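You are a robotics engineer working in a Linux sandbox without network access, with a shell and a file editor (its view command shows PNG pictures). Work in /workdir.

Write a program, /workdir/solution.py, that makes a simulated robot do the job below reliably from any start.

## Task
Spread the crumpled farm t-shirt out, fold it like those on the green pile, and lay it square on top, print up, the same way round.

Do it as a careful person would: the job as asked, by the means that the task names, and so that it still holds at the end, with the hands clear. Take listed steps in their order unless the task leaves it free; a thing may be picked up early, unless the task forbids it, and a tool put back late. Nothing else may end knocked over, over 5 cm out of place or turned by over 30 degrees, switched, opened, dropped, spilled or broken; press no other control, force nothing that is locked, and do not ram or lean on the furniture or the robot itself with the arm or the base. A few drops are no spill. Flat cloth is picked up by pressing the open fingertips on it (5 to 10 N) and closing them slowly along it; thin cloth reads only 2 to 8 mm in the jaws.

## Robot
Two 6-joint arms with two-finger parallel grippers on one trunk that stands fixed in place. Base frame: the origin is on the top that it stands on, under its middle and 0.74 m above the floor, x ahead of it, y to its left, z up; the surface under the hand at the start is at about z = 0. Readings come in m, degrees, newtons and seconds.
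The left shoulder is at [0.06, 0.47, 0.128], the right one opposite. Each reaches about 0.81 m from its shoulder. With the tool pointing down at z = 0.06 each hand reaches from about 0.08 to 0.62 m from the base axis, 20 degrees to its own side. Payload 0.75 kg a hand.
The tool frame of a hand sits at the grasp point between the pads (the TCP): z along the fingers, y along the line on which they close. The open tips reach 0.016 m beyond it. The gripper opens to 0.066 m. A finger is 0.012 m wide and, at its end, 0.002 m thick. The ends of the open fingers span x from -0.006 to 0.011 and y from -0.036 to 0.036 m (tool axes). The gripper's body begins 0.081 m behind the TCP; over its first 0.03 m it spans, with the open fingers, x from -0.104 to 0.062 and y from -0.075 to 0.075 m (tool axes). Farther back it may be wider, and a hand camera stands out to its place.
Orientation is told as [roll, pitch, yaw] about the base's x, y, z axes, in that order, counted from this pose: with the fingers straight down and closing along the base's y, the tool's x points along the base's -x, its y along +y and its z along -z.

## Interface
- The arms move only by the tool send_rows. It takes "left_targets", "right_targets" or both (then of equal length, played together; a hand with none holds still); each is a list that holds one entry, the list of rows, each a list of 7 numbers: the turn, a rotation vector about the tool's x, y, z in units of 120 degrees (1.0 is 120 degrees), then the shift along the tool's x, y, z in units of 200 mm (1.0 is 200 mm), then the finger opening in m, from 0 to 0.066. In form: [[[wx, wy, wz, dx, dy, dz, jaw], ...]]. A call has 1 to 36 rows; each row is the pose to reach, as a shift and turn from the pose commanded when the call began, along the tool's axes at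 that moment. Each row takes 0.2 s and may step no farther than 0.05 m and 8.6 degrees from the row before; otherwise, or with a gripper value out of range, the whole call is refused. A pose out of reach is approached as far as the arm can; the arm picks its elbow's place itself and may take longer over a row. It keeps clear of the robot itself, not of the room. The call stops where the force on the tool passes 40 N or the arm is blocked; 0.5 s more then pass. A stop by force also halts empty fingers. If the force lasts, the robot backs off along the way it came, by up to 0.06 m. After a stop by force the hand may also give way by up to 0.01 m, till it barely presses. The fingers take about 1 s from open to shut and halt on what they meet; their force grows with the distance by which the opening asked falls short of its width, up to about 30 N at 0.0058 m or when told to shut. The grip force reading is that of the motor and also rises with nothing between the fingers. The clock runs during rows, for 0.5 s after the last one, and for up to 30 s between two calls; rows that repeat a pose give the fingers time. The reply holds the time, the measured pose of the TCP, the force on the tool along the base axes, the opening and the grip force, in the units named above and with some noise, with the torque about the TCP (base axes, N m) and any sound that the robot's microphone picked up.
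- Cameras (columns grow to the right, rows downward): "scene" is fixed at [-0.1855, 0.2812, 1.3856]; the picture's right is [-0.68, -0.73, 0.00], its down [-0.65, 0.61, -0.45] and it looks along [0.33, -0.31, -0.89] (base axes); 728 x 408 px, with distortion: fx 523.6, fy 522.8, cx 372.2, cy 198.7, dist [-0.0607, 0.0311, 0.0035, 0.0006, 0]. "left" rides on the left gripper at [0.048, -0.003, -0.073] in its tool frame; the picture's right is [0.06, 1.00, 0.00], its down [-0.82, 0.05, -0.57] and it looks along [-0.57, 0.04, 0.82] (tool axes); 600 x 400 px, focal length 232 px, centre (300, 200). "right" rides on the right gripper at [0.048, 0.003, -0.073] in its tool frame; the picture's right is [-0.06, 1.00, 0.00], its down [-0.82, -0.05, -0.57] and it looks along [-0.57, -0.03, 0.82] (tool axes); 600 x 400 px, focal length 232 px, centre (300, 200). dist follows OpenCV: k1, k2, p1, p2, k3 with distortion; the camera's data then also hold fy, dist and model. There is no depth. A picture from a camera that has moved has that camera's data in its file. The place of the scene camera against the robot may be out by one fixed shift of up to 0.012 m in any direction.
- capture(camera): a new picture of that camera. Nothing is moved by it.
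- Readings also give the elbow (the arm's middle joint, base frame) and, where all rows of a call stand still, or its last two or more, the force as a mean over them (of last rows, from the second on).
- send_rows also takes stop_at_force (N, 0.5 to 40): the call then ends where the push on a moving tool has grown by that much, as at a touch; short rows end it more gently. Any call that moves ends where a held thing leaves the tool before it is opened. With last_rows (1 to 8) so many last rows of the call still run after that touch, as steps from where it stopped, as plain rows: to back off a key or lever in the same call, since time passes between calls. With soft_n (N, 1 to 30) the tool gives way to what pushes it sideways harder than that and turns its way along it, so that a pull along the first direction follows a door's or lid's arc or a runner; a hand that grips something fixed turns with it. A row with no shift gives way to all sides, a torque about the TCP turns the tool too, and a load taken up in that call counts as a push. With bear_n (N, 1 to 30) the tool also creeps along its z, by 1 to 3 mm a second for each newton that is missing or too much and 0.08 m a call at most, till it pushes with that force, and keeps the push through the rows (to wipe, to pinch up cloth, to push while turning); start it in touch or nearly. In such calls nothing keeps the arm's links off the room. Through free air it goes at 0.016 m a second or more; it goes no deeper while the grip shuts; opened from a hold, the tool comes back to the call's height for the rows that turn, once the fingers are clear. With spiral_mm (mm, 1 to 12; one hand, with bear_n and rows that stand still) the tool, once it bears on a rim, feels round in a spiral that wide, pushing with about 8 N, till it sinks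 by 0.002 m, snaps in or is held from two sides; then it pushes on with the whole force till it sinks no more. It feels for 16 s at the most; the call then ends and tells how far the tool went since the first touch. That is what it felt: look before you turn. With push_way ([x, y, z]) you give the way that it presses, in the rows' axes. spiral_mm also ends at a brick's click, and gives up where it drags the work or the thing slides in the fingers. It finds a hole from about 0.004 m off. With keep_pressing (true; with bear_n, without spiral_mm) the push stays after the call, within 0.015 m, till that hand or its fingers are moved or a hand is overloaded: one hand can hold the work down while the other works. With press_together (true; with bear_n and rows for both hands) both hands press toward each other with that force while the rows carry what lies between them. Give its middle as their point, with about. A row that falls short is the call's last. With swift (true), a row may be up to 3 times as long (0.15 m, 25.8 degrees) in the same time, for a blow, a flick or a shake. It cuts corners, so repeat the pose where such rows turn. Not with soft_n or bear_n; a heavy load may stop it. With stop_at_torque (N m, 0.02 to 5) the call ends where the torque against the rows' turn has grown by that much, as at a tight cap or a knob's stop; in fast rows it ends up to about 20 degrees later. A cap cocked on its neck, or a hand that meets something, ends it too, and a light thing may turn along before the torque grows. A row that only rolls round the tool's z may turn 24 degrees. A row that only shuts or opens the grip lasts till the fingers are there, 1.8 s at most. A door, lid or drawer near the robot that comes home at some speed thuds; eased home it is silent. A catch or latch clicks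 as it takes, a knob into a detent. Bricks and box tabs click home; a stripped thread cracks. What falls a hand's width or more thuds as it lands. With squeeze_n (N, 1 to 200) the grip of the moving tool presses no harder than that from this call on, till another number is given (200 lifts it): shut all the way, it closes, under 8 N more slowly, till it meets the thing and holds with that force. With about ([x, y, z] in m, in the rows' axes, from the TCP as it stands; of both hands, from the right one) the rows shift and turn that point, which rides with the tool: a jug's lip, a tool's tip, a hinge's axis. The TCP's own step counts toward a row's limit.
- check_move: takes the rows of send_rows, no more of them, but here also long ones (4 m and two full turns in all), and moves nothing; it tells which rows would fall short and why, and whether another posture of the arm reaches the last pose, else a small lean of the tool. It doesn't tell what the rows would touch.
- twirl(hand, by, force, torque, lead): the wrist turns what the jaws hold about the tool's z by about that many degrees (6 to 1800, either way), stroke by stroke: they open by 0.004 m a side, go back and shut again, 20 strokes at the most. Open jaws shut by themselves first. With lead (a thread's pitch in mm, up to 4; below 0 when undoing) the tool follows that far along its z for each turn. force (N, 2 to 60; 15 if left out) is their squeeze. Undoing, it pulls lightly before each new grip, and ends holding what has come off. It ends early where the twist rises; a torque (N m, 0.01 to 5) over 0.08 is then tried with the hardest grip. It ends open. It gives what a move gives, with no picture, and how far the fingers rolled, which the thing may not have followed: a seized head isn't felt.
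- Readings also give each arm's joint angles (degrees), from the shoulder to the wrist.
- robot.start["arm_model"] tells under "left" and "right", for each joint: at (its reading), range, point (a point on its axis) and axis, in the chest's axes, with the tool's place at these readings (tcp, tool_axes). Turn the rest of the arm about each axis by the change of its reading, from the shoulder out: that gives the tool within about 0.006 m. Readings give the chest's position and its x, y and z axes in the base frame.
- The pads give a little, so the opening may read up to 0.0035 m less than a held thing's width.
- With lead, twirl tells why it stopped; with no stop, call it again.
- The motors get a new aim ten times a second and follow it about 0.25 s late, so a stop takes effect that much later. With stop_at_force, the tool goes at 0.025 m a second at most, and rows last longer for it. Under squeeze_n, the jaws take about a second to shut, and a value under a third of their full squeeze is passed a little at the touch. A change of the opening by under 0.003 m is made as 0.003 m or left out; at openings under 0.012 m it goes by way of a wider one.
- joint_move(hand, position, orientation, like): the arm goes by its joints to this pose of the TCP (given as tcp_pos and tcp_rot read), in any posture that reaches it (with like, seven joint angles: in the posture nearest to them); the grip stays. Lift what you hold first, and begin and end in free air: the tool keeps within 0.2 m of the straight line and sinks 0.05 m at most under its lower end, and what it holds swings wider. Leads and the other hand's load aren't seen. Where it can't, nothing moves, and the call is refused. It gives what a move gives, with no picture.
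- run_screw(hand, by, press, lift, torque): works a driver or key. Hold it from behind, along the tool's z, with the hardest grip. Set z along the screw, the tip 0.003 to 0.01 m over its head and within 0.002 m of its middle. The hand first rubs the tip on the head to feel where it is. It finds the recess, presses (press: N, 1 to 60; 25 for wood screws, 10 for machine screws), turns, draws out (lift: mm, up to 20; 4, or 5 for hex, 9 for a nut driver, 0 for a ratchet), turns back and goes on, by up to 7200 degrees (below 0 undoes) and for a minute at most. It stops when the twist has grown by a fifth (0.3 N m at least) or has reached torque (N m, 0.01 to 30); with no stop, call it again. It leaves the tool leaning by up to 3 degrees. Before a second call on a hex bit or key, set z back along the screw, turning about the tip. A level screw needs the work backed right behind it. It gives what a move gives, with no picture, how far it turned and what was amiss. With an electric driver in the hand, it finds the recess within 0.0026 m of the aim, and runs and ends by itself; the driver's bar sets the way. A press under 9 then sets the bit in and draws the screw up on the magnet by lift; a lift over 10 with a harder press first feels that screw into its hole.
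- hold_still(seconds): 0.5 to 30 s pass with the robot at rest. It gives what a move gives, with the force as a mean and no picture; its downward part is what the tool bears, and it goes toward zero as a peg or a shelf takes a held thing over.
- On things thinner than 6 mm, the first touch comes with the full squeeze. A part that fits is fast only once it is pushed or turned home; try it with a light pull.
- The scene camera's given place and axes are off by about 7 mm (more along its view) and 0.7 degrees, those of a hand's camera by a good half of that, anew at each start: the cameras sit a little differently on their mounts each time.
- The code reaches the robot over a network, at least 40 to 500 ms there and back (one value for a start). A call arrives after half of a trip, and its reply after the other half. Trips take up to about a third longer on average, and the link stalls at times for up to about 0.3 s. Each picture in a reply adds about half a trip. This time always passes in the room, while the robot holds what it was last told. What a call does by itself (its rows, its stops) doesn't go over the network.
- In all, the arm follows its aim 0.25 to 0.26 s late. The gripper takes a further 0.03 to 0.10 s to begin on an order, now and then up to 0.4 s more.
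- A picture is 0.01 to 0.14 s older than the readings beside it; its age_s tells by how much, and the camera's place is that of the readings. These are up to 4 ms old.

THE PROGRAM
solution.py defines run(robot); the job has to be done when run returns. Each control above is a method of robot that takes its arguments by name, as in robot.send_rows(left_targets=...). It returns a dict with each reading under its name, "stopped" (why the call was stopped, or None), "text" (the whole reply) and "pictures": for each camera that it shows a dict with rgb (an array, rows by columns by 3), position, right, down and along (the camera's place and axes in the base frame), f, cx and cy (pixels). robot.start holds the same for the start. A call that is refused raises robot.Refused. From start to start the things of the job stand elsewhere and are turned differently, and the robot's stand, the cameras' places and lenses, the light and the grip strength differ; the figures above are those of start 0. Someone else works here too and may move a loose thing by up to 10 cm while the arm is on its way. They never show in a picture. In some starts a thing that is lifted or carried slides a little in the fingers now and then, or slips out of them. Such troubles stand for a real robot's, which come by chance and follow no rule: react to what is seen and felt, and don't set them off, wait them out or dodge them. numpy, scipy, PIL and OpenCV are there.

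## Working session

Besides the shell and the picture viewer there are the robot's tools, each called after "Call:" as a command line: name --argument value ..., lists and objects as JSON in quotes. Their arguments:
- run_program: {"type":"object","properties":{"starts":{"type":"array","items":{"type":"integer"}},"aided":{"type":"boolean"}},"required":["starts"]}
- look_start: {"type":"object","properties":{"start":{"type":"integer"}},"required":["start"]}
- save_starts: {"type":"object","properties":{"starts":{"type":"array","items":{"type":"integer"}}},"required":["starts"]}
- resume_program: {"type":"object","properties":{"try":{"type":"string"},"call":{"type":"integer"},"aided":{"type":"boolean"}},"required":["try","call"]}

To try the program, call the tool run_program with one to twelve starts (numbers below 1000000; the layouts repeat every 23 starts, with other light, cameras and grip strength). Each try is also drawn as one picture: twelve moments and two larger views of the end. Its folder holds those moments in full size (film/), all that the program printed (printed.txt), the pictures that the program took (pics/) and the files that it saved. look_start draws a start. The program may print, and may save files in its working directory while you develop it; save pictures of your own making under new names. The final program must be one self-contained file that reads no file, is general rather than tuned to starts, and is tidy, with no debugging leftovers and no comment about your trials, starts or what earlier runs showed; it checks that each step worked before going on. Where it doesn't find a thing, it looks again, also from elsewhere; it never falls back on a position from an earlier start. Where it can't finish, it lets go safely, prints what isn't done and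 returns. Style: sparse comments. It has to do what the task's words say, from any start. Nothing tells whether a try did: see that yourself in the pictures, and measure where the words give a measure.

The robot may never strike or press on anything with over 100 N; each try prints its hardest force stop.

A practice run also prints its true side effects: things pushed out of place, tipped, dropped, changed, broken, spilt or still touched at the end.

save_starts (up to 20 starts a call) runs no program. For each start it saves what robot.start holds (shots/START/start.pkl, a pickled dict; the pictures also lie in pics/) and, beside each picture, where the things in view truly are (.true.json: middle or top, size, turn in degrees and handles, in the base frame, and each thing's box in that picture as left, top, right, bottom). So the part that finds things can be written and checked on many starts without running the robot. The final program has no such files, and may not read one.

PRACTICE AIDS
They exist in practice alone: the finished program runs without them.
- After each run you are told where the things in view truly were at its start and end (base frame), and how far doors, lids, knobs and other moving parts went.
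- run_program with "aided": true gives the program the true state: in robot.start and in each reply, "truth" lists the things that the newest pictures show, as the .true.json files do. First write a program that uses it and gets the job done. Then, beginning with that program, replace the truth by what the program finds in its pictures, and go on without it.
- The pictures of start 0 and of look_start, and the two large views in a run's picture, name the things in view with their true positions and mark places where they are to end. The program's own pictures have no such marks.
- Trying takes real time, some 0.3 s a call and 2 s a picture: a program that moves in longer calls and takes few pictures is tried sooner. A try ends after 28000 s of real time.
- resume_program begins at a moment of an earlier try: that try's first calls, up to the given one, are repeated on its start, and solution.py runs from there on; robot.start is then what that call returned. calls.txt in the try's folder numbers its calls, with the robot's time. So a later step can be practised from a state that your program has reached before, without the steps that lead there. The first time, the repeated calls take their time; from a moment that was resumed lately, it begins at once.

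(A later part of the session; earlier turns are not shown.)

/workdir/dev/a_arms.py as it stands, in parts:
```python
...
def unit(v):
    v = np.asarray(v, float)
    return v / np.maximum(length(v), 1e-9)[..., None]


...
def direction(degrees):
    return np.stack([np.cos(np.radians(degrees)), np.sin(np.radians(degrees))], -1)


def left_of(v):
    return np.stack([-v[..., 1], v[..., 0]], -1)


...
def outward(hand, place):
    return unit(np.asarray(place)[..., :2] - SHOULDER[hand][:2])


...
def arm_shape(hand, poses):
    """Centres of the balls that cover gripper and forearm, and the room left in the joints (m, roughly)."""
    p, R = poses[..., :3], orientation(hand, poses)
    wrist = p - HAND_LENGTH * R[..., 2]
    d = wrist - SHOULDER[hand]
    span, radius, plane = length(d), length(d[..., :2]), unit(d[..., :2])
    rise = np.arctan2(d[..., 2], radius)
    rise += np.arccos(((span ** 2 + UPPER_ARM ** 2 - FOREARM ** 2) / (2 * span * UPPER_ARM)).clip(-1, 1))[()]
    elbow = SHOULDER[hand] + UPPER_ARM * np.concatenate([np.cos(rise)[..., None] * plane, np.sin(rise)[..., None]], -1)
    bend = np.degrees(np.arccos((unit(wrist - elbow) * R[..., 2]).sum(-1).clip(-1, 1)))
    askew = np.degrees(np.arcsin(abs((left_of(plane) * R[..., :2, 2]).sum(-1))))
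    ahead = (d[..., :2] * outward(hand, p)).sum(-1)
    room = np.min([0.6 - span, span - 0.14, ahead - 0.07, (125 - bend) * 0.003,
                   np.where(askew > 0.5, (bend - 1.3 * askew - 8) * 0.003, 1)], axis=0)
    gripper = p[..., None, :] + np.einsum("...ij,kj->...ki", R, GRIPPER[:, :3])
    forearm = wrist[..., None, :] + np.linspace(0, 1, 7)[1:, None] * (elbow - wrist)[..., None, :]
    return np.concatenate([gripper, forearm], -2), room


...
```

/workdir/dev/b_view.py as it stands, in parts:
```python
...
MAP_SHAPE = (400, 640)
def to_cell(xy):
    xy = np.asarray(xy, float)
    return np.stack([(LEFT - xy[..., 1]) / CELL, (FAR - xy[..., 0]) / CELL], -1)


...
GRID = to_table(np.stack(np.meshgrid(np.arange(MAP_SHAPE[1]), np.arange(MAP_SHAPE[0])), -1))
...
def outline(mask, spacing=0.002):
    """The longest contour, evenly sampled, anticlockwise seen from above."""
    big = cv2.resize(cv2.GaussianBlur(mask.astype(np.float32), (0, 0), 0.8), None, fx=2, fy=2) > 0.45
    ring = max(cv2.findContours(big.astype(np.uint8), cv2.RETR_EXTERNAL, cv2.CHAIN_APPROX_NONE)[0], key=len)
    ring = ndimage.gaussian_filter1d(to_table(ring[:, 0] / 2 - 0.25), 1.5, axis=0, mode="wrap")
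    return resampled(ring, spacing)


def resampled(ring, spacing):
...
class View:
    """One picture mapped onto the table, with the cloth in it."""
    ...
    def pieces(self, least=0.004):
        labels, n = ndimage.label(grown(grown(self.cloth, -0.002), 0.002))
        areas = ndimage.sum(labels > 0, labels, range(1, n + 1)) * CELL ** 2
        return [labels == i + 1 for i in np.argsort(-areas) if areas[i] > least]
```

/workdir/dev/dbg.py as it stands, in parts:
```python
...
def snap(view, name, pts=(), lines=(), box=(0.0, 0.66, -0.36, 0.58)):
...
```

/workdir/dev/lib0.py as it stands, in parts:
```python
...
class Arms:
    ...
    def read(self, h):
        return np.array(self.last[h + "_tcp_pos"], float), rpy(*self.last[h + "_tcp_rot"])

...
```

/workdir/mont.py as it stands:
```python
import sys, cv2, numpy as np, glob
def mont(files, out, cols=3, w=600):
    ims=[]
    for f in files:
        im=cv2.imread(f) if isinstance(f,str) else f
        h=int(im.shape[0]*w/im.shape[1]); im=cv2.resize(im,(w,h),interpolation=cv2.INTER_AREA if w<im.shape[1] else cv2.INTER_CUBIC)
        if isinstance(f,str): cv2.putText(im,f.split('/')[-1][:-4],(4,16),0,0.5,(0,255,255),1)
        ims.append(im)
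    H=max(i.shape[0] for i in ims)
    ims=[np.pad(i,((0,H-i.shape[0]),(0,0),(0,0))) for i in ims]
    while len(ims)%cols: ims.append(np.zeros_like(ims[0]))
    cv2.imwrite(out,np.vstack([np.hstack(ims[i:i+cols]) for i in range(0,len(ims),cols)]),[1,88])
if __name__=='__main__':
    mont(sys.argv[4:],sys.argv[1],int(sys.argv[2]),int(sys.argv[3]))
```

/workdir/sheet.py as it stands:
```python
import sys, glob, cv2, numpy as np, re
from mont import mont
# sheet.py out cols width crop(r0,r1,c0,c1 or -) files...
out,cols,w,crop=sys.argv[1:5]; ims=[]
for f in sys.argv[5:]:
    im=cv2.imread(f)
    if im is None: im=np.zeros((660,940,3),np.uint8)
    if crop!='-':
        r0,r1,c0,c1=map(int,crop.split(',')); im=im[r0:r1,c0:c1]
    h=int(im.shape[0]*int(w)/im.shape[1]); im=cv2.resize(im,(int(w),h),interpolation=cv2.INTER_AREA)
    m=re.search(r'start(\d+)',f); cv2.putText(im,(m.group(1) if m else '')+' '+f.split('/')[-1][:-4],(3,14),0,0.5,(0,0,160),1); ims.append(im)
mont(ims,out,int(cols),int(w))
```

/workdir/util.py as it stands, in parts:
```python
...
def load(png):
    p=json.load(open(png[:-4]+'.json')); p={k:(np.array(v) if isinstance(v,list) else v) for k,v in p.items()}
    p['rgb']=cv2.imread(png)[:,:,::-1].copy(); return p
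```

```bash
cd /workdir; for s in 0 1 2 3 4 5 6 8 12 13 15 17; do echo == $s; grep -B1 "trouble\|unreach" runs/008_start$s/log.txt | cut -c1-300 | head -6; done; python3 sheet.py /tmp/a.jpg 4 470 - runs/008_start{0,1,3}/s*_l[ai]*.jpg
```

```text
== 0
#29 send_rows t=55.6 wall=432 stop=stopped in row 3 (right hand): the held thing left the tool; the commanded pose is now the measured one [] | l p=[0.1971, 0.3834, 0.3927] r=[11.1, -14.0, -68.6] F=[-1.5, -0.9, -1.9] w=0.0029 g=29.7 | r p=[0.196, -0.1637, 0.3923] r=[-0.7, -24.2, 65.1] F=[0.2, 0.8, 1
trouble stopped in row 3 (right hand): the held thing left the tool; the commanded pose is now the measured one
--
#101 send_rows t=185.8 wall=913 stop=None [] | l p=[0.4941, 0.2844, 0.083] r=[13.5, -30.2, -48.9] F=[3.6, -1.5, -0.4] w=0.0396 g=0.0 | r p=[0.5065, -0.0738, 0.0591] r=[-2.4, -52.1, 44.8] F=[4.6, 2.4, -2.1] w=0.0405 g=0.1 
trouble the left hand fell short
--
== 1
#34 send_rows t=60.6 wall=423 stop=None [] | l p=[0.2709, 0.1772, 0.1253] r=[0.3, 0.2, -32.6] F=[-3.5, 3.6, -0.5] w=0.0455 g=0.1 | r p=[0.4573, -0.1487, 0.1282] r=[-9.7, -51.7, 53.6] F=[0.4, 0.0, 1.6] w=0.0455 g=0.2 
trouble the left hand fell short
--
#75 send_rows t=123.3 wall=659 stop=None [] | l p=[0.5269, 0.2871, 0.0431] r=[9.1, -35.5, -37.8] F=[4.7, -0.8, -2.0] w=0.0396 g=0.1 | r p=[0.5338, -0.0269, 0.0247] r=[-7.8, -54.6, 52.6] F=[-0.1, -1.2, 1.2] w=0.04 g=0.0 
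trouble the right hand fell short
--
== 2
#39 send_rows t=75.4 wall=439 stop=None [] | l p=[0.3155, 0.2057, 0.0664] r=[0.7, 1.5, -35.7] F=[0.0, 0.0, -2.7] w=0.0035 g=25.8 | r p=[0.5494, -0.1524, 0.0551] r=[-17.4, -48.0, 61.6] F=[4.6, 2.0, -2.3] w=0.0019 g=32.4 
trouble the left hand fell short
== 3
== 4
#33 send_rows t=65.7 wall=456 stop=None [] | l p=[0.2899, 0.3389, 0.1522] r=[0.2, 0.2, -14.5] F=[-2.1, 2.2, -1.1] w=0.0429 g=0.0 | r p=[0.4728, -0.2822, 0.1611] r=[58.6, -62.2, -52.8] F=[0.0, 0.7, 2.8] w=0.0432 g=0.1 
trouble the left hand fell short
== 5
#30 send_rows t=62.8 wall=433 stop=None [] | l p=[0.2597, 0.2931, 0.1371] r=[0.5, 0.2, -24.3] F=[-1.8, 2.2, -1.2] w=0.0429 g=0.0 | r p=[0.4406, -0.2014, 0.1429] r=[-10.2, -53.9, 53.3] F=[1.5, -0.1, 0.4] w=0.0426 g=0.1 
trouble the left hand fell short
--
#34 send_rows t=70.4 wall=440 stop=None [] | l p=[0.2617, 0.2865, 0.1445] r=[0.0, 0.0, -23.5] F=[-2.0, 4.1, -1.6] w=0.0429 g=0.1 | r p=[0.4374, -0.1958, 0.1428] r=[-8.5, -54.2, 51.3] F=[0.6, -0.1, 0.7] w=0.0426 g=0.0 
trouble the left hand fell short
--
== 6
  4.5000e-02]
trouble the left arm has no room
--
  4.5000e-02]
trouble the left arm has no room
--
== 8
#33 send_rows t=63.1 wall=376 stop=None [] | l p=[0.292, 0.2933, 0.133] r=[0.3, 0.3, -32.4] F=[-2.5, 0.4, -0.6] w=0.0434 g=0.0 | r p=[0.4471, -0.1749, 0.1405] r=[-2.3, -53.9, 41.5] F=[0.9, -1.7, 1.6] w=0.0429 g=0.3 
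trouble the left hand fell short
--
#37 send_rows t=70.1 wall=382 stop=None [] | l p=[0.2914, 0.2889, 0.1441] r=[0.1, 0.2, -32.7] F=[-1.6, 1.4, -0.5] w=0.0434 g=0.0 | r p=[0.4436, -0.174, 0.1443] r=[-0.7, -54.2, 39.5] F=[1.7, 0.3, 2.0] w=0.0429 g=0.0 
trouble the left hand fell short
--
== 12
#33 send_rows t=75.2 wall=457 stop=None [] | l p=[0.3025, 0.3032, 0.1458] r=[0.5, 0.5, -22.4] F=[-1.8, 2.6, -0.9] w=0.0428 g=0.2 | r p=[0.4463, -0.2309, 0.1518] r=[0.4, -54.9, 35.2] F=[0.9, -0.4, 1.6] w=0.0434 g=0.0 
trouble the left hand fell short
--
#37 send_rows t=84.1 wall=465 stop=None [] | l p=[0.2985, 0.3152, 0.1541] r=[0.0, 0.1, -19.6] F=[-2.9, 3.3, -1.5] w=0.0428 g=0.2 | r p=[0.4318, -0.2471, 0.1553] r=[1.1, -54.4, 32.6] F=[0.8, -1.0, 1.7] w=0.0434 g=0.0 
trouble the left hand fell short
--
== 13
 -2.44770e+01  4.50000e-02]
trouble the left arm has no room
--
 -2.45720e+01  4.50000e-02]
trouble the left arm has no room
--
== 15
err [0.01  0.1   0.054 0.018]
unreachable
== 17
#32 send_rows t=73.6 wall=461 stop=None [] | l p=[0.2915, 0.3379, 0.1453] r=[0.2, 0.2, -27.8] F=[-2.5, 1.6, -1.2] w=0.0432 g=0.1 | r p=[0.4379, -0.2241, 0.1517] r=[57.0, -36.4, -53.4] F=[1.8, 1.2, 1.5] w=0.0427 g=0.0 
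trouble the left hand fell short
```

View /tmp/a.jpg

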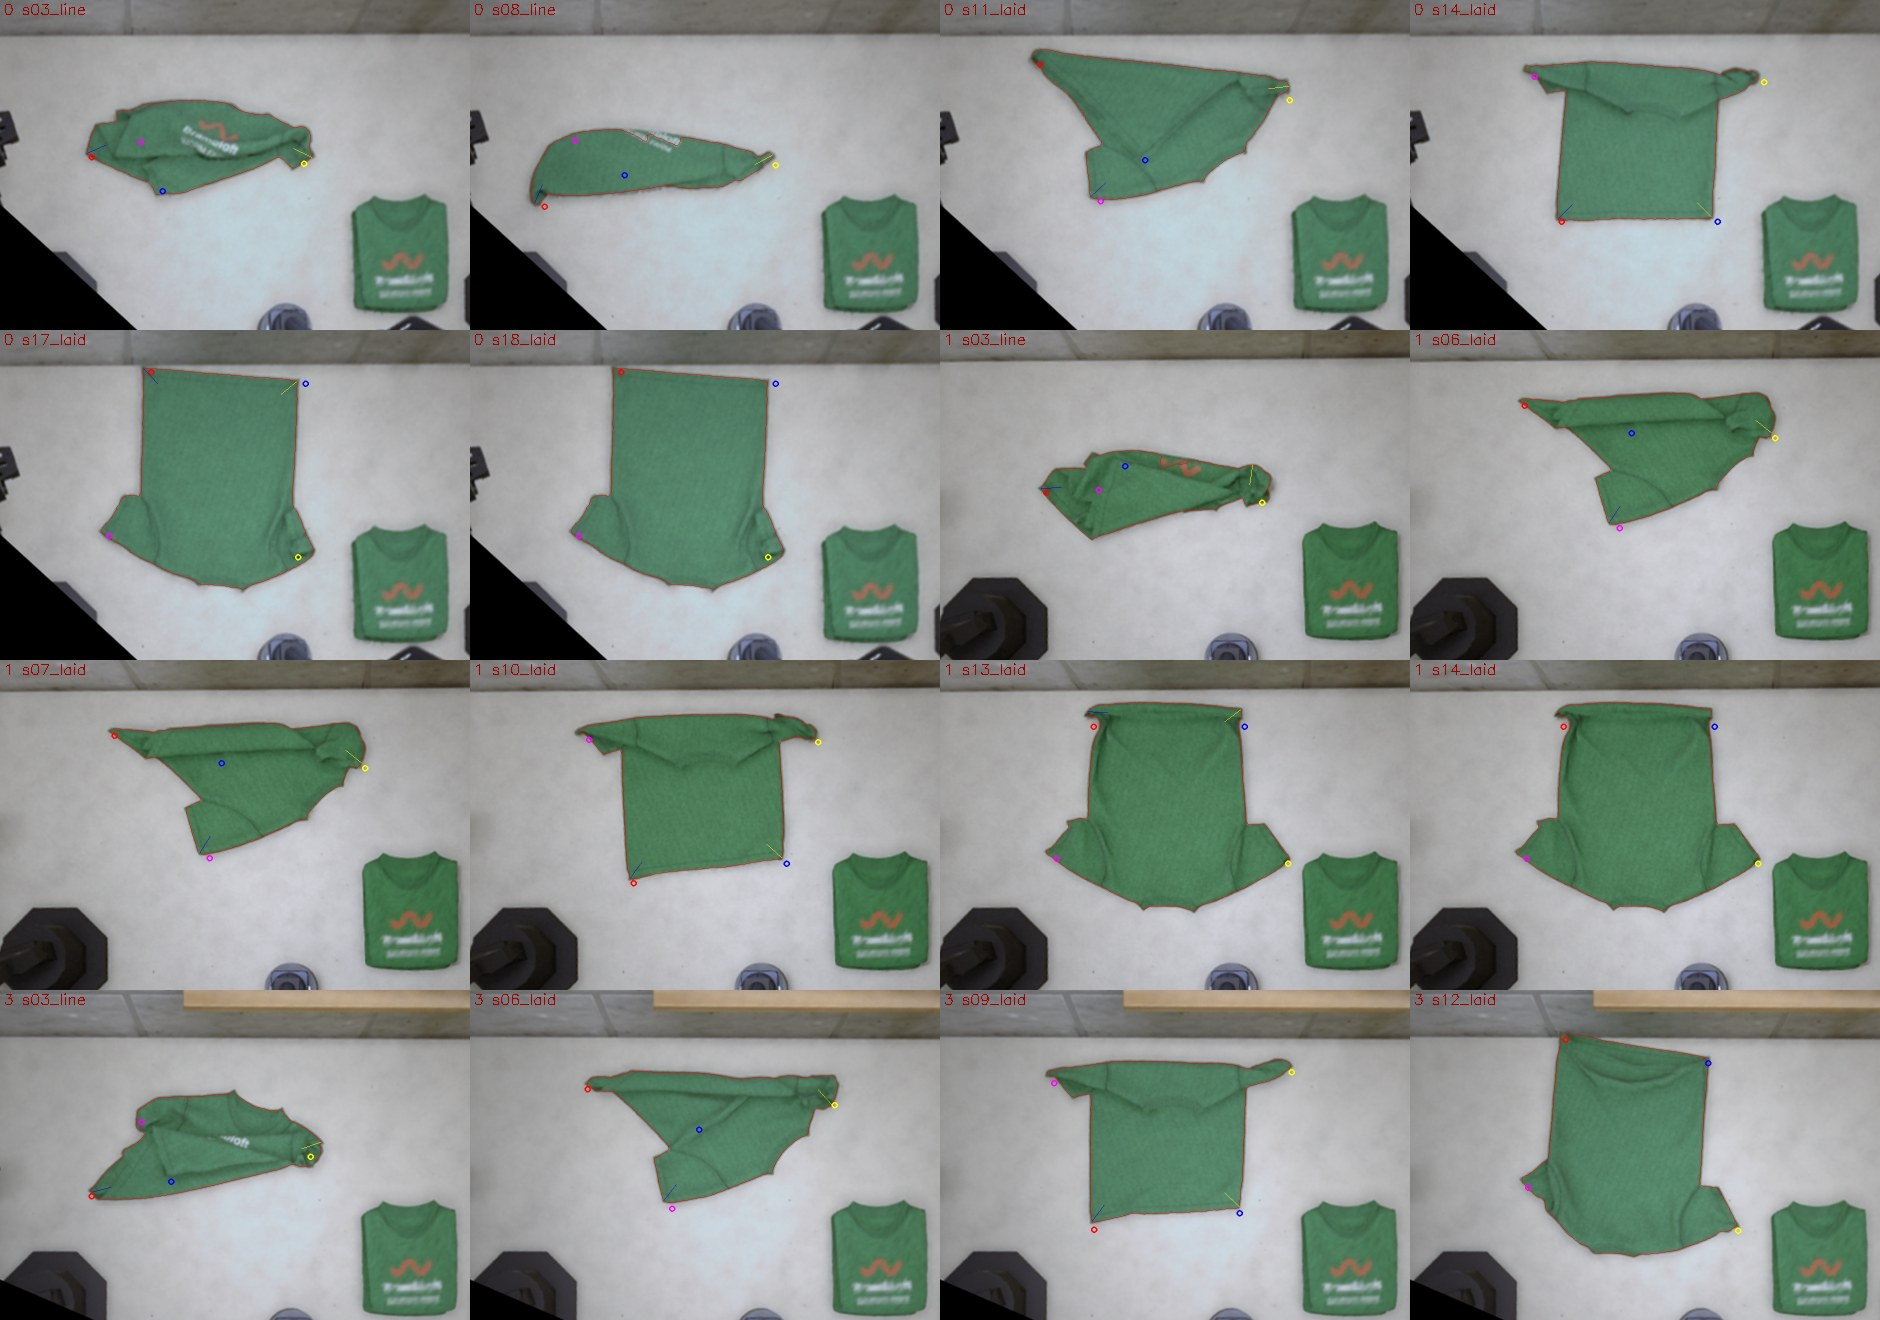

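```bash
cd /workdir; python3 sheet.py /tmp/a.jpg 5 380 40,560,40,840 $(for s in 2 4 5 6 8 12 13 15 17; do ls runs/008_start$s/s*_line.jpg | head -1;  ls runs/008_start$s/s*_laid.jpg | head -1; done)
```

```text
(no output)
```

View /tmp/a.jpg

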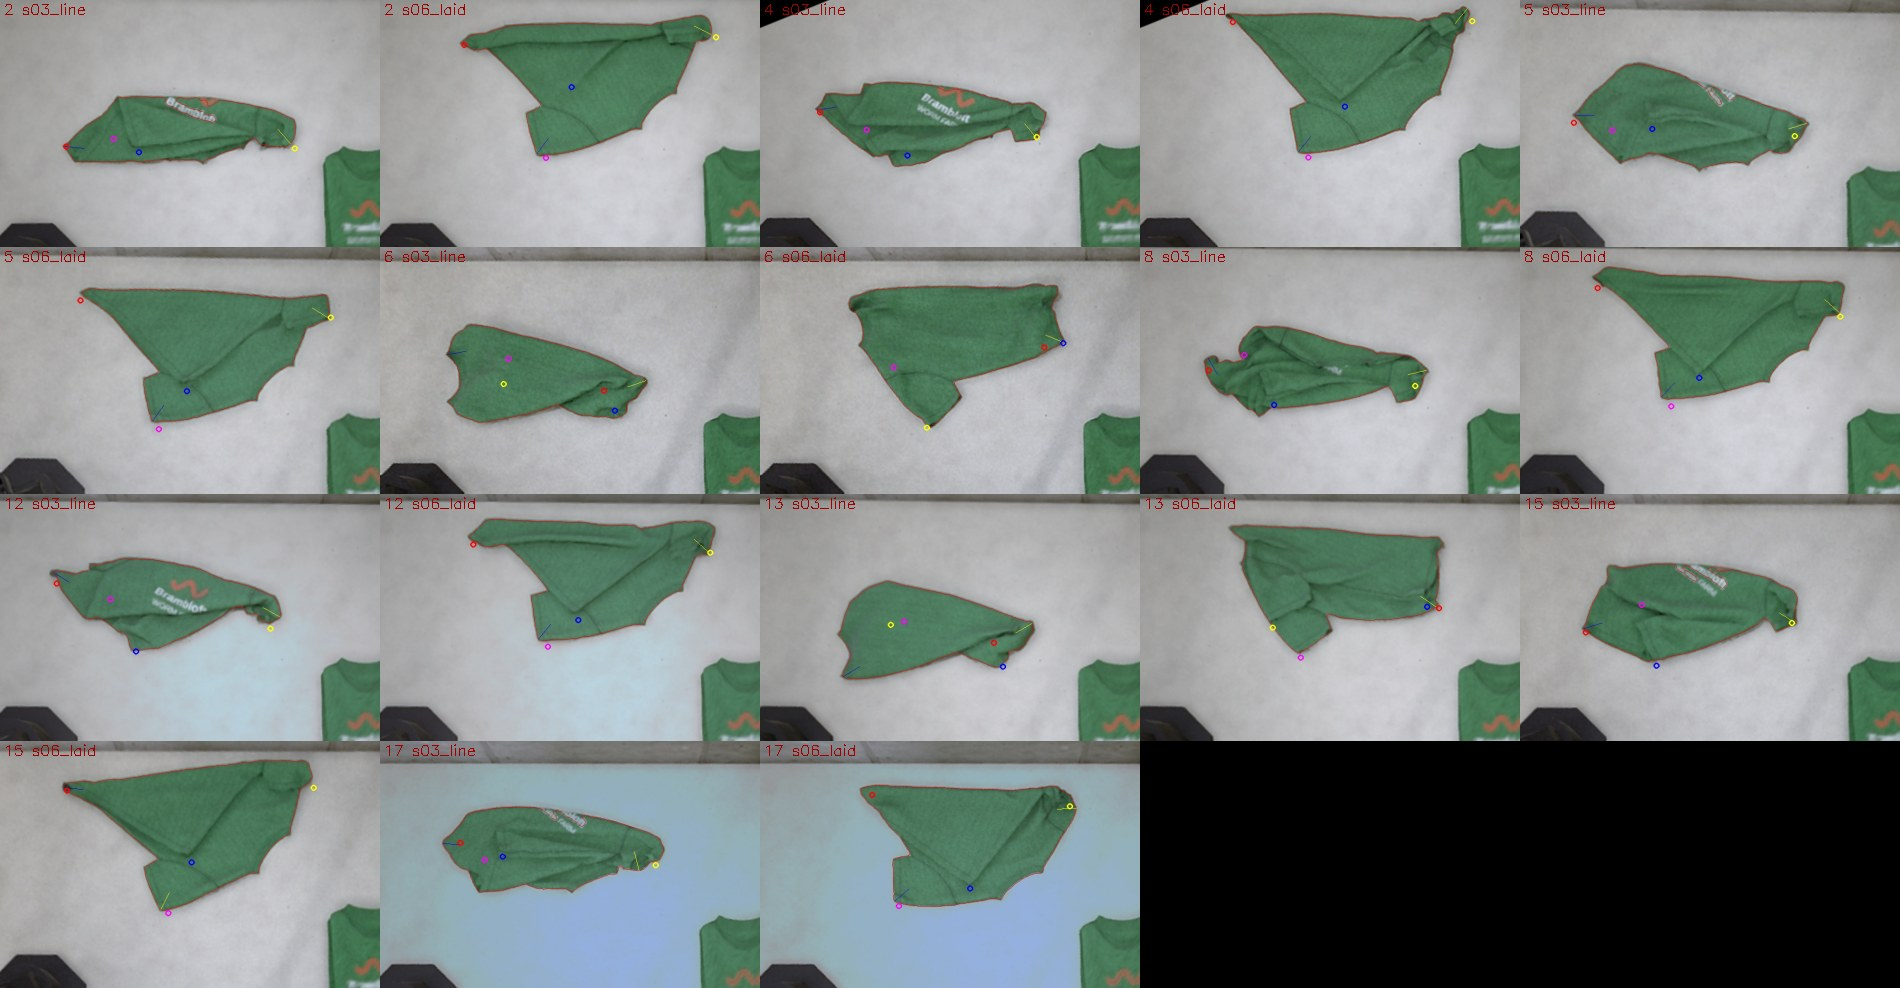

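```bash
cd /workdir; python3 - <<'EOF'
s=open('dev/a_arms.py').read()
old=s[s.index('    bend = np.degrees(np.arccos((unit(wrist'):s.index('    gripper = p[')]
new='''    fingers, arm = R[..., 2], wrist - elbow
    bend = np.degrees(np.arctan2(arm[..., 2], (arm[..., :2] * plane).sum(-1))
                      - np.arctan2((fingers[..., :2] * plane).sum(-1), -fingers[..., 2])) + 90
    askew = np.degrees(np.arcsin(abs((left_of(plane) * fingers[..., :2]).sum(-1))))
    ahead = (d[..., :2] * outward(hand, p)).sum(-1)
    room = np.min([0.6 - span, span - 0.14, ahead - 0.07, (125 - bend) * 0.003, (bend - askew - 10) * 0.003], axis=0)
'''
s=s.replace(old,new).replace('.clip(-1, 1))[()]','.clip(-1, 1))')
open('dev/a_arms.py','w').write(s)
EOF
cat > dev/d_shape.py <<'EOF'


# Half a t-shirt, from the middle of the hem round to the neck: along its axis, across it.
HALF_SHIRT = np.array([[0, 0], [0, 0.156], [0.258, 0.156], [0.26, 0.2], [0.335, 0.245], [0.43, 0.048], [0.422, 0]])
SHIRT = np.vstack([HALF_SHIRT, HALF_SHIRT[-2:0:-1] * [1, -1]])


def drawn(*polygons):
    mask = np.zeros(MAP_SHAPE, np.uint8)
    for polygon in polygons:
        cv2.fillPoly(mask, [np.round(to_cell(polygon) * 16).astype(np.int32)], 1, shift=4)
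    return mask > 0


def overlap(a, b):
    return (a & b).sum() / max((a | b).sum(), 1)


class Frame:
    """Coordinates along and across a direction on the table."""

    def __init__(self, origin, angle):
        self.origin, self.angle = np.asarray(origin, float), angle
        self.along = direction(angle)
        self.across = left_of(self.along)

    def table(self, uv):
        return self.origin + np.asarray(uv) @ [self.along, self.across]

    def own(self, xy):
        return (np.asarray(xy) - self.origin) @ np.transpose([self.along, self.across])


def fit_flat(mask):
    """The frame of the flat t-shirt that fits the silhouette best, and how well it does."""
    ring, model = outline(mask, 0.004), resampled(SHIRT, 0.002)
    tree, middle = cKDTree(model), GRID[mask].mean(0)
    starts = [Frame(middle - 0.225 * direction(a), a) for a in range(0, 360, 10)]
    first = max(starts, key=lambda f: overlap(drawn(f.table(SHIRT)), mask))
    found = optimize.least_squares(lambda q: tree.query(Frame(q[:2], q[2]).own(ring))[0], [*first.origin, first.angle],
                                   x_scale=[0.01, 0.01, 2], loss="cauchy", f_scale=0.004).x
    frame = Frame(found[:2], found[2])
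    return frame, overlap(drawn(frame.table(SHIRT)), mask)
EOF
cat > build.sh <<'EOF'
#!/bin/bash
cd /workdir; cat dev/a_arms.py dev/b_view.py dev/c_hands.py dev/d_shape.py dev/dbg.py "$@" > solution.py
EOF
./build.sh dev/e5.py; tail -3 runs/008_start{0,1,3}/calls.txt; cat > /tmp/t2.py <<'EOF'
import sys,os,glob; sys.path.insert(0,'/workdir'); os.makedirs('/tmp/t',exist_ok=True); os.chdir('/tmp/t')
import solution as S, util, numpy as np
for st in (0,1,3):
    v=S.View(util.load(sorted(glob.glob(f'/workdir/runs/008_start{st}/pics/*scene.png'))[-1]))
    m=v.pieces()[0]; f,q=S.fit_flat(m); print(f.origin,f.angle,q)
    S.snap(v,f'fit{st}',[],[f.table(np.vstack([S.SHIRT,S.SHIRT[:1]]))],box=(0.05,0.65,-0.2,0.45))
EOF
rm -f /tmp/t/*.jpg; python3 /tmp/t2.py; python3 sheet.py /tmp/a.jpg 3 600 - /tmp/t/s*fit*.jpg
```

```text
[0.57389301 0.13416585] 176.49495312842222 0.9219899341850561
[0.59360808 0.12083243] 178.99520766885658 0.9120994185886308
[0.55034266 0.123362  ] 172.18874371641544 0.9030452492449222tail: option used in invalid context -- 3
```

View /tmp/a.jpg

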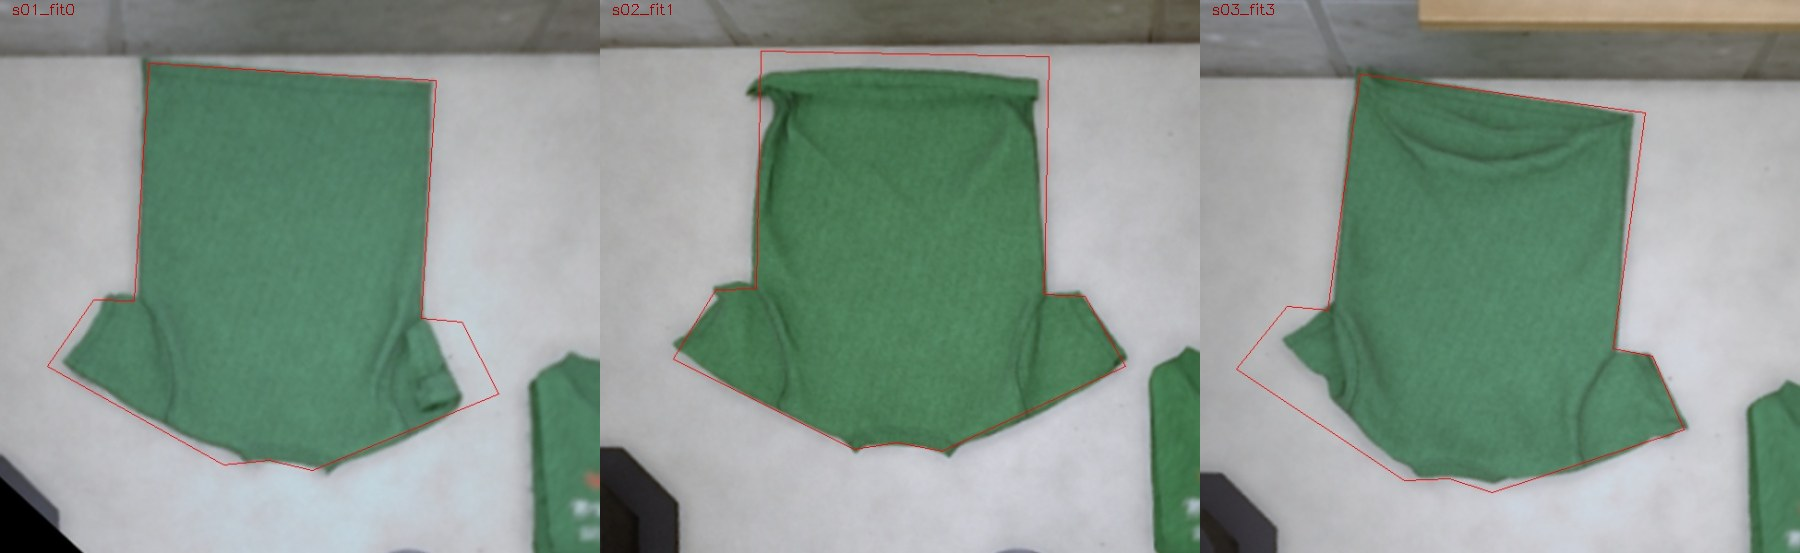

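```bash
cd /workdir; for s in 0 1 3; do echo == $s; tac runs/008_start$s/log.txt | awk '/^err/{c++} c<1 || (c<2 && "'$s'"!="3") {print}' | tac | grep -v "sight" | sed -e 's/wall=[0-9]* stop=None//' -e 's/ g=[0-9.]*//g' | tail -n 24 | cut -c1-250; done
```

```text
== 0
#88 send_rows t=164.6  ['bear_n', 'push_way', 'squeeze_n'] | l p=[0.2275, 0.2548, 0.0161] r=[-0.5, -0.4, -45.5] F=[-4.7, -2.9, 10.2] w=0.0027 
#89 send_rows t=167.0  ['bear_n', 'push_way', 'squeeze_n'] | r p=[0.2229, -0.0323, 0.0182] r=[1.1, -0.9, 45.0] F=[-2.7, 1.9, 6.2] w=0.0016 
#90 send_rows t=170.3  [] | l p=[0.2693, 0.2518, 0.4539] r=[-0.4, -24.3, -45.4] F=[-2.5, 1.1, -3.6] w=0.0025 | r p=[0.2671, -0.0264, 0.4409] r=[18.8, -40.5, 37.8] F=[0.1, 1.0, -2.5] w=0.0015 
#91 send_rows t=171.1  [] | l p=[0.2721, 0.2557, 0.4547] r=[-0.4, -24.5, -45.4] F=[1.0, -2.3, 2.3] w=0.0025 | r p=[0.2659, -0.0338, 0.4467] r=[19.2, -41.6, 37.4] F=[2.1, 5.6, 4.9] w=0.0015 
   STRETCH d=0.285 gap-d=-0.0055 F=3.9 w=0.0025,0.0015
#92 send_rows t=171.9  [] | l p=[0.2728, 0.2628, 0.4561] r=[0.1, -24.5, -45.2] F=[2.6, -2.6, 4.4] w=0.0025 | r p=[0.2665, -0.0402, 0.4468] r=[19.1, -41.6, 37.3] F=[2.1, 6.1, 6.0] w=0.0015 
   STRETCH d=0.300 gap-d=-0.0070 F=4.3 w=0.0025,0.0015
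#93 send_rows t=172.8  [] | l p=[0.2718, 0.2696, 0.4562] r=[0.6, -24.5, -45.6] F=[1.8, -3.3, 4.6] w=0.0025 | r p=[0.2657, -0.0478, 0.4472] r=[18.7, -41.7, 37.4] F=[2.9, 5.6, 5.6] w=0.0015 
   STRETCH d=0.315 gap-d=-0.0076 F=4.4 w=0.0025,0.0015
#94 send_rows t=173.8  [] | l p=[0.2721, 0.2763, 0.4554] r=[1.1, -24.7, -46.0] F=[0.7, -3.6, 2.3] w=0.0025 | r p=[0.2656, -0.0542, 0.4458] r=[18.5, -41.8, 37.5] F=[2.5, 7.6, 6.6] w=0.0015 
   STRETCH d=0.330 gap-d=-0.0095 F=5.6 w=0.0025,0.0015
#95 pic scene t=None ([[0.271, 0.281, 0.442], [0.267, -0.048, 0.441], [0.255, -0.033, 0.108], [0.251, 0.294, 0.121]], [0.275, 0.117, 0.044], 0.11, 0.462)
#96 send_rows t=176.6  [] | l p=[0.1122, 0.2733, 0.4576] r=[-12.8, -21.3, -42.9] F=[1.5, -2.8, 2.9] w=0.0025 | r p=[0.1055, -0.0521, 0.4494] r=[32.3, -33.8, 34.7] F=[1.7, 4.3, 4.4] w=0.0015 
#97 pic scene t=None ([[0.11, 0.276, 0.445], [0.106, -0.044, 0.446], [0.105, -0.039, 0.107], [0.094, 0.28, 0.121]], [0.131, 0.116, 0.043], 0.13, 0.464)
#98 send_rows t=181.9  [] | l p=[0.5311, 0.275, 0.0219] r=[14.1, -30.2, -49.5] F=[-4.8, 1.1, 1.0] w=0.0025 | r p=[0.5262, -0.0507, 0.0199] r=[-3.8, -51.5, 46.7] F=[-3.7, -2.8, 3.4] w=0.0015 
#99 pic scene t=None ([[0.531, 0.276, 0.008], [0.522, -0.038, 0.016], [0.213, -0.024, 0.03], [0.256, 0.354, 0.003]], [0.152, 0.124, 0.002], 0.84, 0.037)
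#100 send_rows t=184.4  [] | l p=[0.5232, 0.2844, 0.0658] r=[14.0, -30.1, -48.8] F=[4.4, -1.4, -1.7] w=0.0396 | r p=[0.5149, -0.0745, 0.0507] r=[-3.4, -50.5, 45.6] F=[3.5, 2.9, -3.4] w=0.0405 
#101 send_rows t=185.8  [] | l p=[0.4941, 0.2844, 0.083] r=[13.5, -30.2, -48.9] F=[3.6, -1.5, -0.4] w=0.0396 | r p=[0.5065, -0.0738, 0.0591] r=[-2.4, -52.1, 44.8] F=[4.6, 2.4, -2.1] w=0.0405 
trouble the left hand fell short
#102 send_rows t=187.2  [] | l p=[0.4746, 0.2928, 0.1288] r=[13.2, -29.8, -48.6] F=[0.5, -1.0, -2.0] w=0.0396 | r p=[0.4897, -0.0884, 0.1024] r=[-2.9, -52.5, 45.4] F=[4.7, 3.8, -1.7] w=0.0405 
#103 send_rows t=190.0  [] | l p=[0.2634, 0.5465, 0.193] r=[-1.4, 0.2, 19.8] F=[-0.2, 0.0, -3.0] w=0.0396 | r p=[0.306, -0.4467, 0.1949] r=[1.5, -3.7, 5.5] F=[-0.2, -0.1, -1.9] w=0.0405 
#104 pic scene t=None ([[0.583, 0.27, 0.016], [0.56, -0.039, 0.012], [0.213, -0.024, 0.03], [0.256, 0.354, 0.003]], [0.152, 0.124, 0.002], 0.91, 0.036)
err [0.016 0.018 0.033 0.017]
unreachable
== 1
#62 send_rows t=101.0  [] | l p=[0.2214, 0.2526, 0.0198] r=[-0.2, -0.7, -35.2] F=[0.3, -1.4, 1.5] w=0.0459 | r p=[0.2684, -0.034, 0.0207] r=[-0.3, -0.8, 48.0] F=[0.3, -2.0, 10.0] w=0.0459 
#63 send_rows t=103.9  ['bear_n', 'push_way', 'squeeze_n'] | l p=[0.2242, 0.2527, 0.0171] r=[-0.2, -1.3, -35.3] F=[1.3, -1.6, 6.0] w=0.003 
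#64 send_rows t=106.9  ['bear_n', 'push_way', 'squeeze_n'] | r p=[0.2643, -0.0315, 0.0202] r=[-0.2, -0.9, 48.4] F=[-1.7, 2.0, 7.4] w=0.0019 
#65 send_rows t=110.0  [] | l p=[0.2562, 0.2654, 0.4563] r=[-5.7, -24.5, -33.9] F=[-2.5, 0.4, -3.8] w=0.0026 | r p=[0.2628, -0.0017, 0.4409] r=[19.6, -46.7, 39.9] F=[0.8, 2.0, 0.3] w=0.0019 
#66 send_rows t=110.7  [] | l p=[0.2602, 0.2702, 0.4567] r=[-5.2, -24.4, -34.1] F=[1.0, -2.6, 1.2] w=0.0026 | r p=[0.2603, -0.0075, 0.4461] r=[20.2, -47.5, 39.5] F=[1.4, 5.6, 4.9] w=0.0019 
   STRETCH d=0.285 gap-d=-0.0073 F=4.1 w=0.0026,0.0019
#67 send_rows t=111.5  [] | l p=[0.2587, 0.2775, 0.4582] r=[-4.9, -24.7, -34.2] F=[2.0, -2.9, 4.3] w=0.0026 | r p=[0.2591, -0.0148, 0.445] r=[20.1, -47.6, 39.6] F=[1.8, 5.2, 5.1] w=0.0019 
   STRETCH d=0.300 gap-d=-0.0077 F=4.0 w=0.0026,0.0019
#68 send_rows t=112.3  [] | l p=[0.2596, 0.2855, 0.4574] r=[-4.4, -24.6, -34.3] F=[2.2, -2.4, 2.5] w=0.003 | r p=[0.2587, -0.0219, 0.4456] r=[19.2, -47.9, 40.3] F=[2.4, 6.0, 5.4] w=0.0019 
   STRETCH d=0.315 gap-d=-0.0076 F=4.2 w=0.003,0.0019
#69 send_rows t=113.1  [] | l p=[0.2582, 0.2923, 0.4575] r=[-4.0, -24.9, -34.6] F=[2.3, -3.7, 3.4] w=0.003 | r p=[0.2569, -0.0283, 0.4446] r=[19.4, -47.9, 40.1] F=[1.1, 6.5, 4.5] w=0.0019 
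   STRETCH d=0.330 gap-d=-0.0094 F=5.1 w=0.003,0.0019
#70 pic scene t=None ([[0.254, 0.303, 0.444], [0.258, -0.021, 0.419], [0.254, -0.008, 0.102], [0.248, 0.299, 0.12]], [0.273, 0.143, 0.039], 0.12, 0.462)
#71 send_rows t=115.8  [] | l p=[0.0971, 0.2928, 0.4557] r=[-17.9, -18.3, -32.5] F=[1.7, -1.7, 1.8] w=0.0026 | r p=[0.0972, -0.0259, 0.4428] r=[35.2, -39.5, 35.8] F=[1.7, 4.9, 4.7] w=0.0019 
#72 pic scene t=None ([[0.096, 0.299, 0.444], [0.094, -0.017, 0.418], [0.105, -0.006, 0.096], [0.095, 0.303, 0.114]], [0.131, 0.143, 0.035], 0.13, 0.46)
#73 send_rows t=121.2  [] | l p=[0.5346, 0.2826, 0.0269] r=[9.2, -36.0, -38.0] F=[1.1, -1.4, 0.8] w=0.0026 | r p=[0.5314, -0.0257, 0.0236] r=[-7.9, -54.4, 52.9] F=[-4.4, -3.8, 4.1] w=0.0019 
#74 pic scene t=None ([[0.524, 0.28, 0.011], [0.535, -0.02, 0.001], [0.254, -0.103, 0.007], [0.264, 0.36, 0.008]], [0.162, 0.126, 0.003], 0.87, 0.033)
#75 send_rows t=123.3  [] | l p=[0.5269, 0.2871, 0.0431] r=[9.1, -35.5, -37.8] F=[4.7, -0.8, -2.0] w=0.0396 | r p=[0.5338, -0.0269, 0.0247] r=[-7.8, -54.6, 52.6] F=[-0.1, -1.2, 1.2] w=0.04 
trouble the right hand fell short
#76 send_rows t=124.6  [] | l p=[0.5099, 0.2937, 0.0934] r=[9.1, -35.5, -37.9] F=[4.6, -1.1, -1.2] w=0.0396 | r p=[0.5159, -0.0437, 0.0594] r=[-8.1, -53.9, 53.1] F=[4.4, 3.7, -2.0] w=0.04 
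#77 send_rows t=127.7  [] | l p=[0.267, 0.5439, 0.1957] r=[-1.0, 0.2, 20.0] F=[-0.1, 0.3, -2.4] w=0.0396 | r p=[0.3077, -0.4529, 0.194] r=[1.1, 0.3, 5.1] F=[-0.7, 0.4, -2.5] w=0.04 
#78 pic scene t=None ([[0.528, 0.286, 0.023], [0.528, -0.016, 0.006], [0.254, -0.103, 0.007], [0.264, 0.36, 0.008]], [0.162, 0.126, 0.003], 0.89, 0.027)
err [0.032 0.035 0.01  0.024]
unreachable
== 3
#53 send_rows t=105.2  [] | l p=[0.2359, 0.274, 0.0566] r=[0.4, -0.6, -36.6] F=[0.8, 0.3, 1.8] w=0.0455 | r p=[0.2713, -0.0181, 0.0518] r=[-0.6, -0.1, 46.4] F=[0.1, 0.7, 1.5] w=0.0434 
#54 pic left t=None ([[0.217, 0.282, 0.002], [0.25, -0.009, 0.004], [0.532, -0.113, 0.012], [0.51, 0.362, 0.014]], [0.454, 0.117, 0.006], 0.69, 0.031)
#55 pic right t=None ([[0.217, 0.282, 0.002], [0.25, -0.009, 0.004], [0.532, -0.113, 0.012], [0.51, 0.362, 0.014]], [0.454, 0.117, 0.006], 0.69, 0.031)
#56 send_rows t=107.0  [] | l p=[0.2322, 0.276, 0.018] r=[0.5, -0.7, -36.9] F=[1.4, 0.5, 3.1] w=0.0455 | r p=[0.2528, -0.014, 0.0199] r=[-0.7, -0.3, 46.9] F=[-1.8, -3.9, 14.6] w=0.0451 
#57 send_rows t=110.0  ['bear_n', 'push_way', 'squeeze_n'] | l p=[0.2277, 0.2716, 0.0163] r=[0.1, -0.8, -37.4] F=[-1.9, -3.8, 5.5] w=0.0028 
#58 send_rows t=112.5  ['bear_n', 'push_way', 'squeeze_n'] | r p=[0.2519, -0.0124, 0.0193] r=[-0.6, -0.6, 46.7] F=[-0.4, -0.7, 11.6] w=0.0018 
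#59 send_rows t=115.5  [] | l p=[0.2866, 0.27, 0.4527] r=[-1.1, -24.6, -37.0] F=[-2.7, 1.4, -5.4] w=0.0024 | r p=[0.2829, -0.0005, 0.4359] r=[18.5, -46.5, 39.1] F=[-0.4, -1.0, -3.1] w=0.0018 
#60 send_rows t=116.5  [] | l p=[0.2901, 0.2743, 0.453] r=[-0.6, -24.4, -37.5] F=[-0.4, -0.8, -1.9] w=0.0024 | r p=[0.2836, -0.0075, 0.4424] r=[19.0, -47.4, 38.5] F=[2.7, 5.9, 5.0] w=0.0018 
   STRETCH d=0.285 gap-d=-0.0132 F=3.4 w=0.0024,0.0018
#61 send_rows t=117.3  [] | l p=[0.2903, 0.2804, 0.4551] r=[-0.2, -24.5, -37.3] F=[0.0, -1.4, 0.7] w=0.0024 | r p=[0.2835, -0.0142, 0.4436] r=[18.2, -47.6, 38.8] F=[2.4, 5.8, 5.8] w=0.0018 
   STRETCH d=0.300 gap-d=-0.0154 F=3.6 w=0.0024,0.0018
#62 send_rows t=118.2  [] | l p=[0.2897, 0.2868, 0.4571] r=[0.5, -24.9, -37.5] F=[2.9, -2.8, 4.7] w=0.0024 | r p=[0.2821, -0.0229, 0.4435] r=[18.1, -47.6, 38.9] F=[2.2, 5.9, 5.2] w=0.0018 
   STRETCH d=0.315 gap-d=-0.0153 F=4.3 w=0.0024,0.0018
#63 send_rows t=119.3  [] | l p=[0.2881, 0.2945, 0.4571] r=[0.8, -24.9, -37.7] F=[1.0, -4.0, 4.5] w=0.0028 | r p=[0.2829, -0.0289, 0.4436] r=[17.6, -48.3, 39.3] F=[2.0, 6.7, 3.4] w=0.0018 
   STRETCH d=0.330 gap-d=-0.0166 F=5.3 w=0.0028,0.0018
#64 pic scene t=None ([[0.278, 0.299, 0.446], [0.293, -0.018, 0.438], [0.273, -0.014, 0.093], [0.258, 0.333, 0.143]], [0.301, 0.172, 0.043], 0.13, 0.463)
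#65 send_rows t=122.2  [] | l p=[0.1291, 0.2935, 0.4566] r=[-12.2, -21.9, -35.2] F=[0.3, -1.5, 3.3] w=0.0024 | r p=[0.1235, -0.0271, 0.447] r=[33.9, -40.0, 34.6] F=[0.6, 4.2, 2.5] w=0.0018 
#66 pic scene t=None ([[0.117, 0.294, 0.447], [0.135, -0.015, 0.441], [0.118, -0.014, 0.092], [0.106, 0.323, 0.14]], [0.159, 0.166, 0.042], 0.16, 0.462)
#67 send_rows t=127.3  [] | l p=[0.5285, 0.2894, 0.0326] r=[12.3, -35.1, -41.3] F=[1.4, -1.3, 1.5] w=0.0024 | r p=[0.516, -0.0321, 0.0226] r=[-5.2, -54.0, 50.1] F=[-7.7, -6.8, 7.2] w=0.0014 
#68 pic scene t=None ([[0.522, 0.289, 0.021], [0.518, -0.014, 0.017], [0.215, -0.066, 0.007], [0.301, 0.354, 0.004]], [0.158, 0.171, 0.004], 0.82, 0.042)
#69 send_rows t=129.2  [] | l p=[0.5131, 0.2982, 0.0704] r=[12.5, -34.6, -41.0] F=[3.4, -2.2, -0.2] w=0.0395 | r p=[0.5072, -0.0532, 0.0504] r=[-5.5, -53.5, 49.7] F=[3.8, 4.0, -1.4] w=0.0395 
#70 send_rows t=132.3  [] | l p=[0.2657, 0.5427, 0.1953] r=[-0.3, -0.2, 19.8] F=[-2.2, -0.9, -1.3] w=0.0395 | r p=[0.3088, -0.4472, 0.1881] r=[-0.1, 0.7, 4.9] F=[-1.0, -0.6, -2.1] w=0.0395 
#71 pic scene t=None ([[0.597, 0.279, 0.022], [0.55, -0.006, 0.008], [0.215, -0.066, 0.007], [0.301, 0.354, 0.004]], [0.158, 0.171, 0.004], 0.9, 0.036)
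```

```bash
cd /workdir; python3 - <<'EOF'
import cv2,glob,numpy as np
from mont import mont
ims=[]
for s in (0,6,13):
    im=cv2.imread(f'shots/{s}/pics/000_scene.png')[200:408,330:570]; ims.append(cv2.resize(im,None,fx=2,fy=2,interpolation=cv2.INTER_CUBIC))
for s in (0,6,13):
    im=cv2.imread(glob.glob(f'runs/008_start{s}/s01_heap.jpg')[0]); ims.append(im[320:580,230:530])
mont(ims,'/tmp/a.jpg',3,480)
EOF
```

```text
(no output)
```

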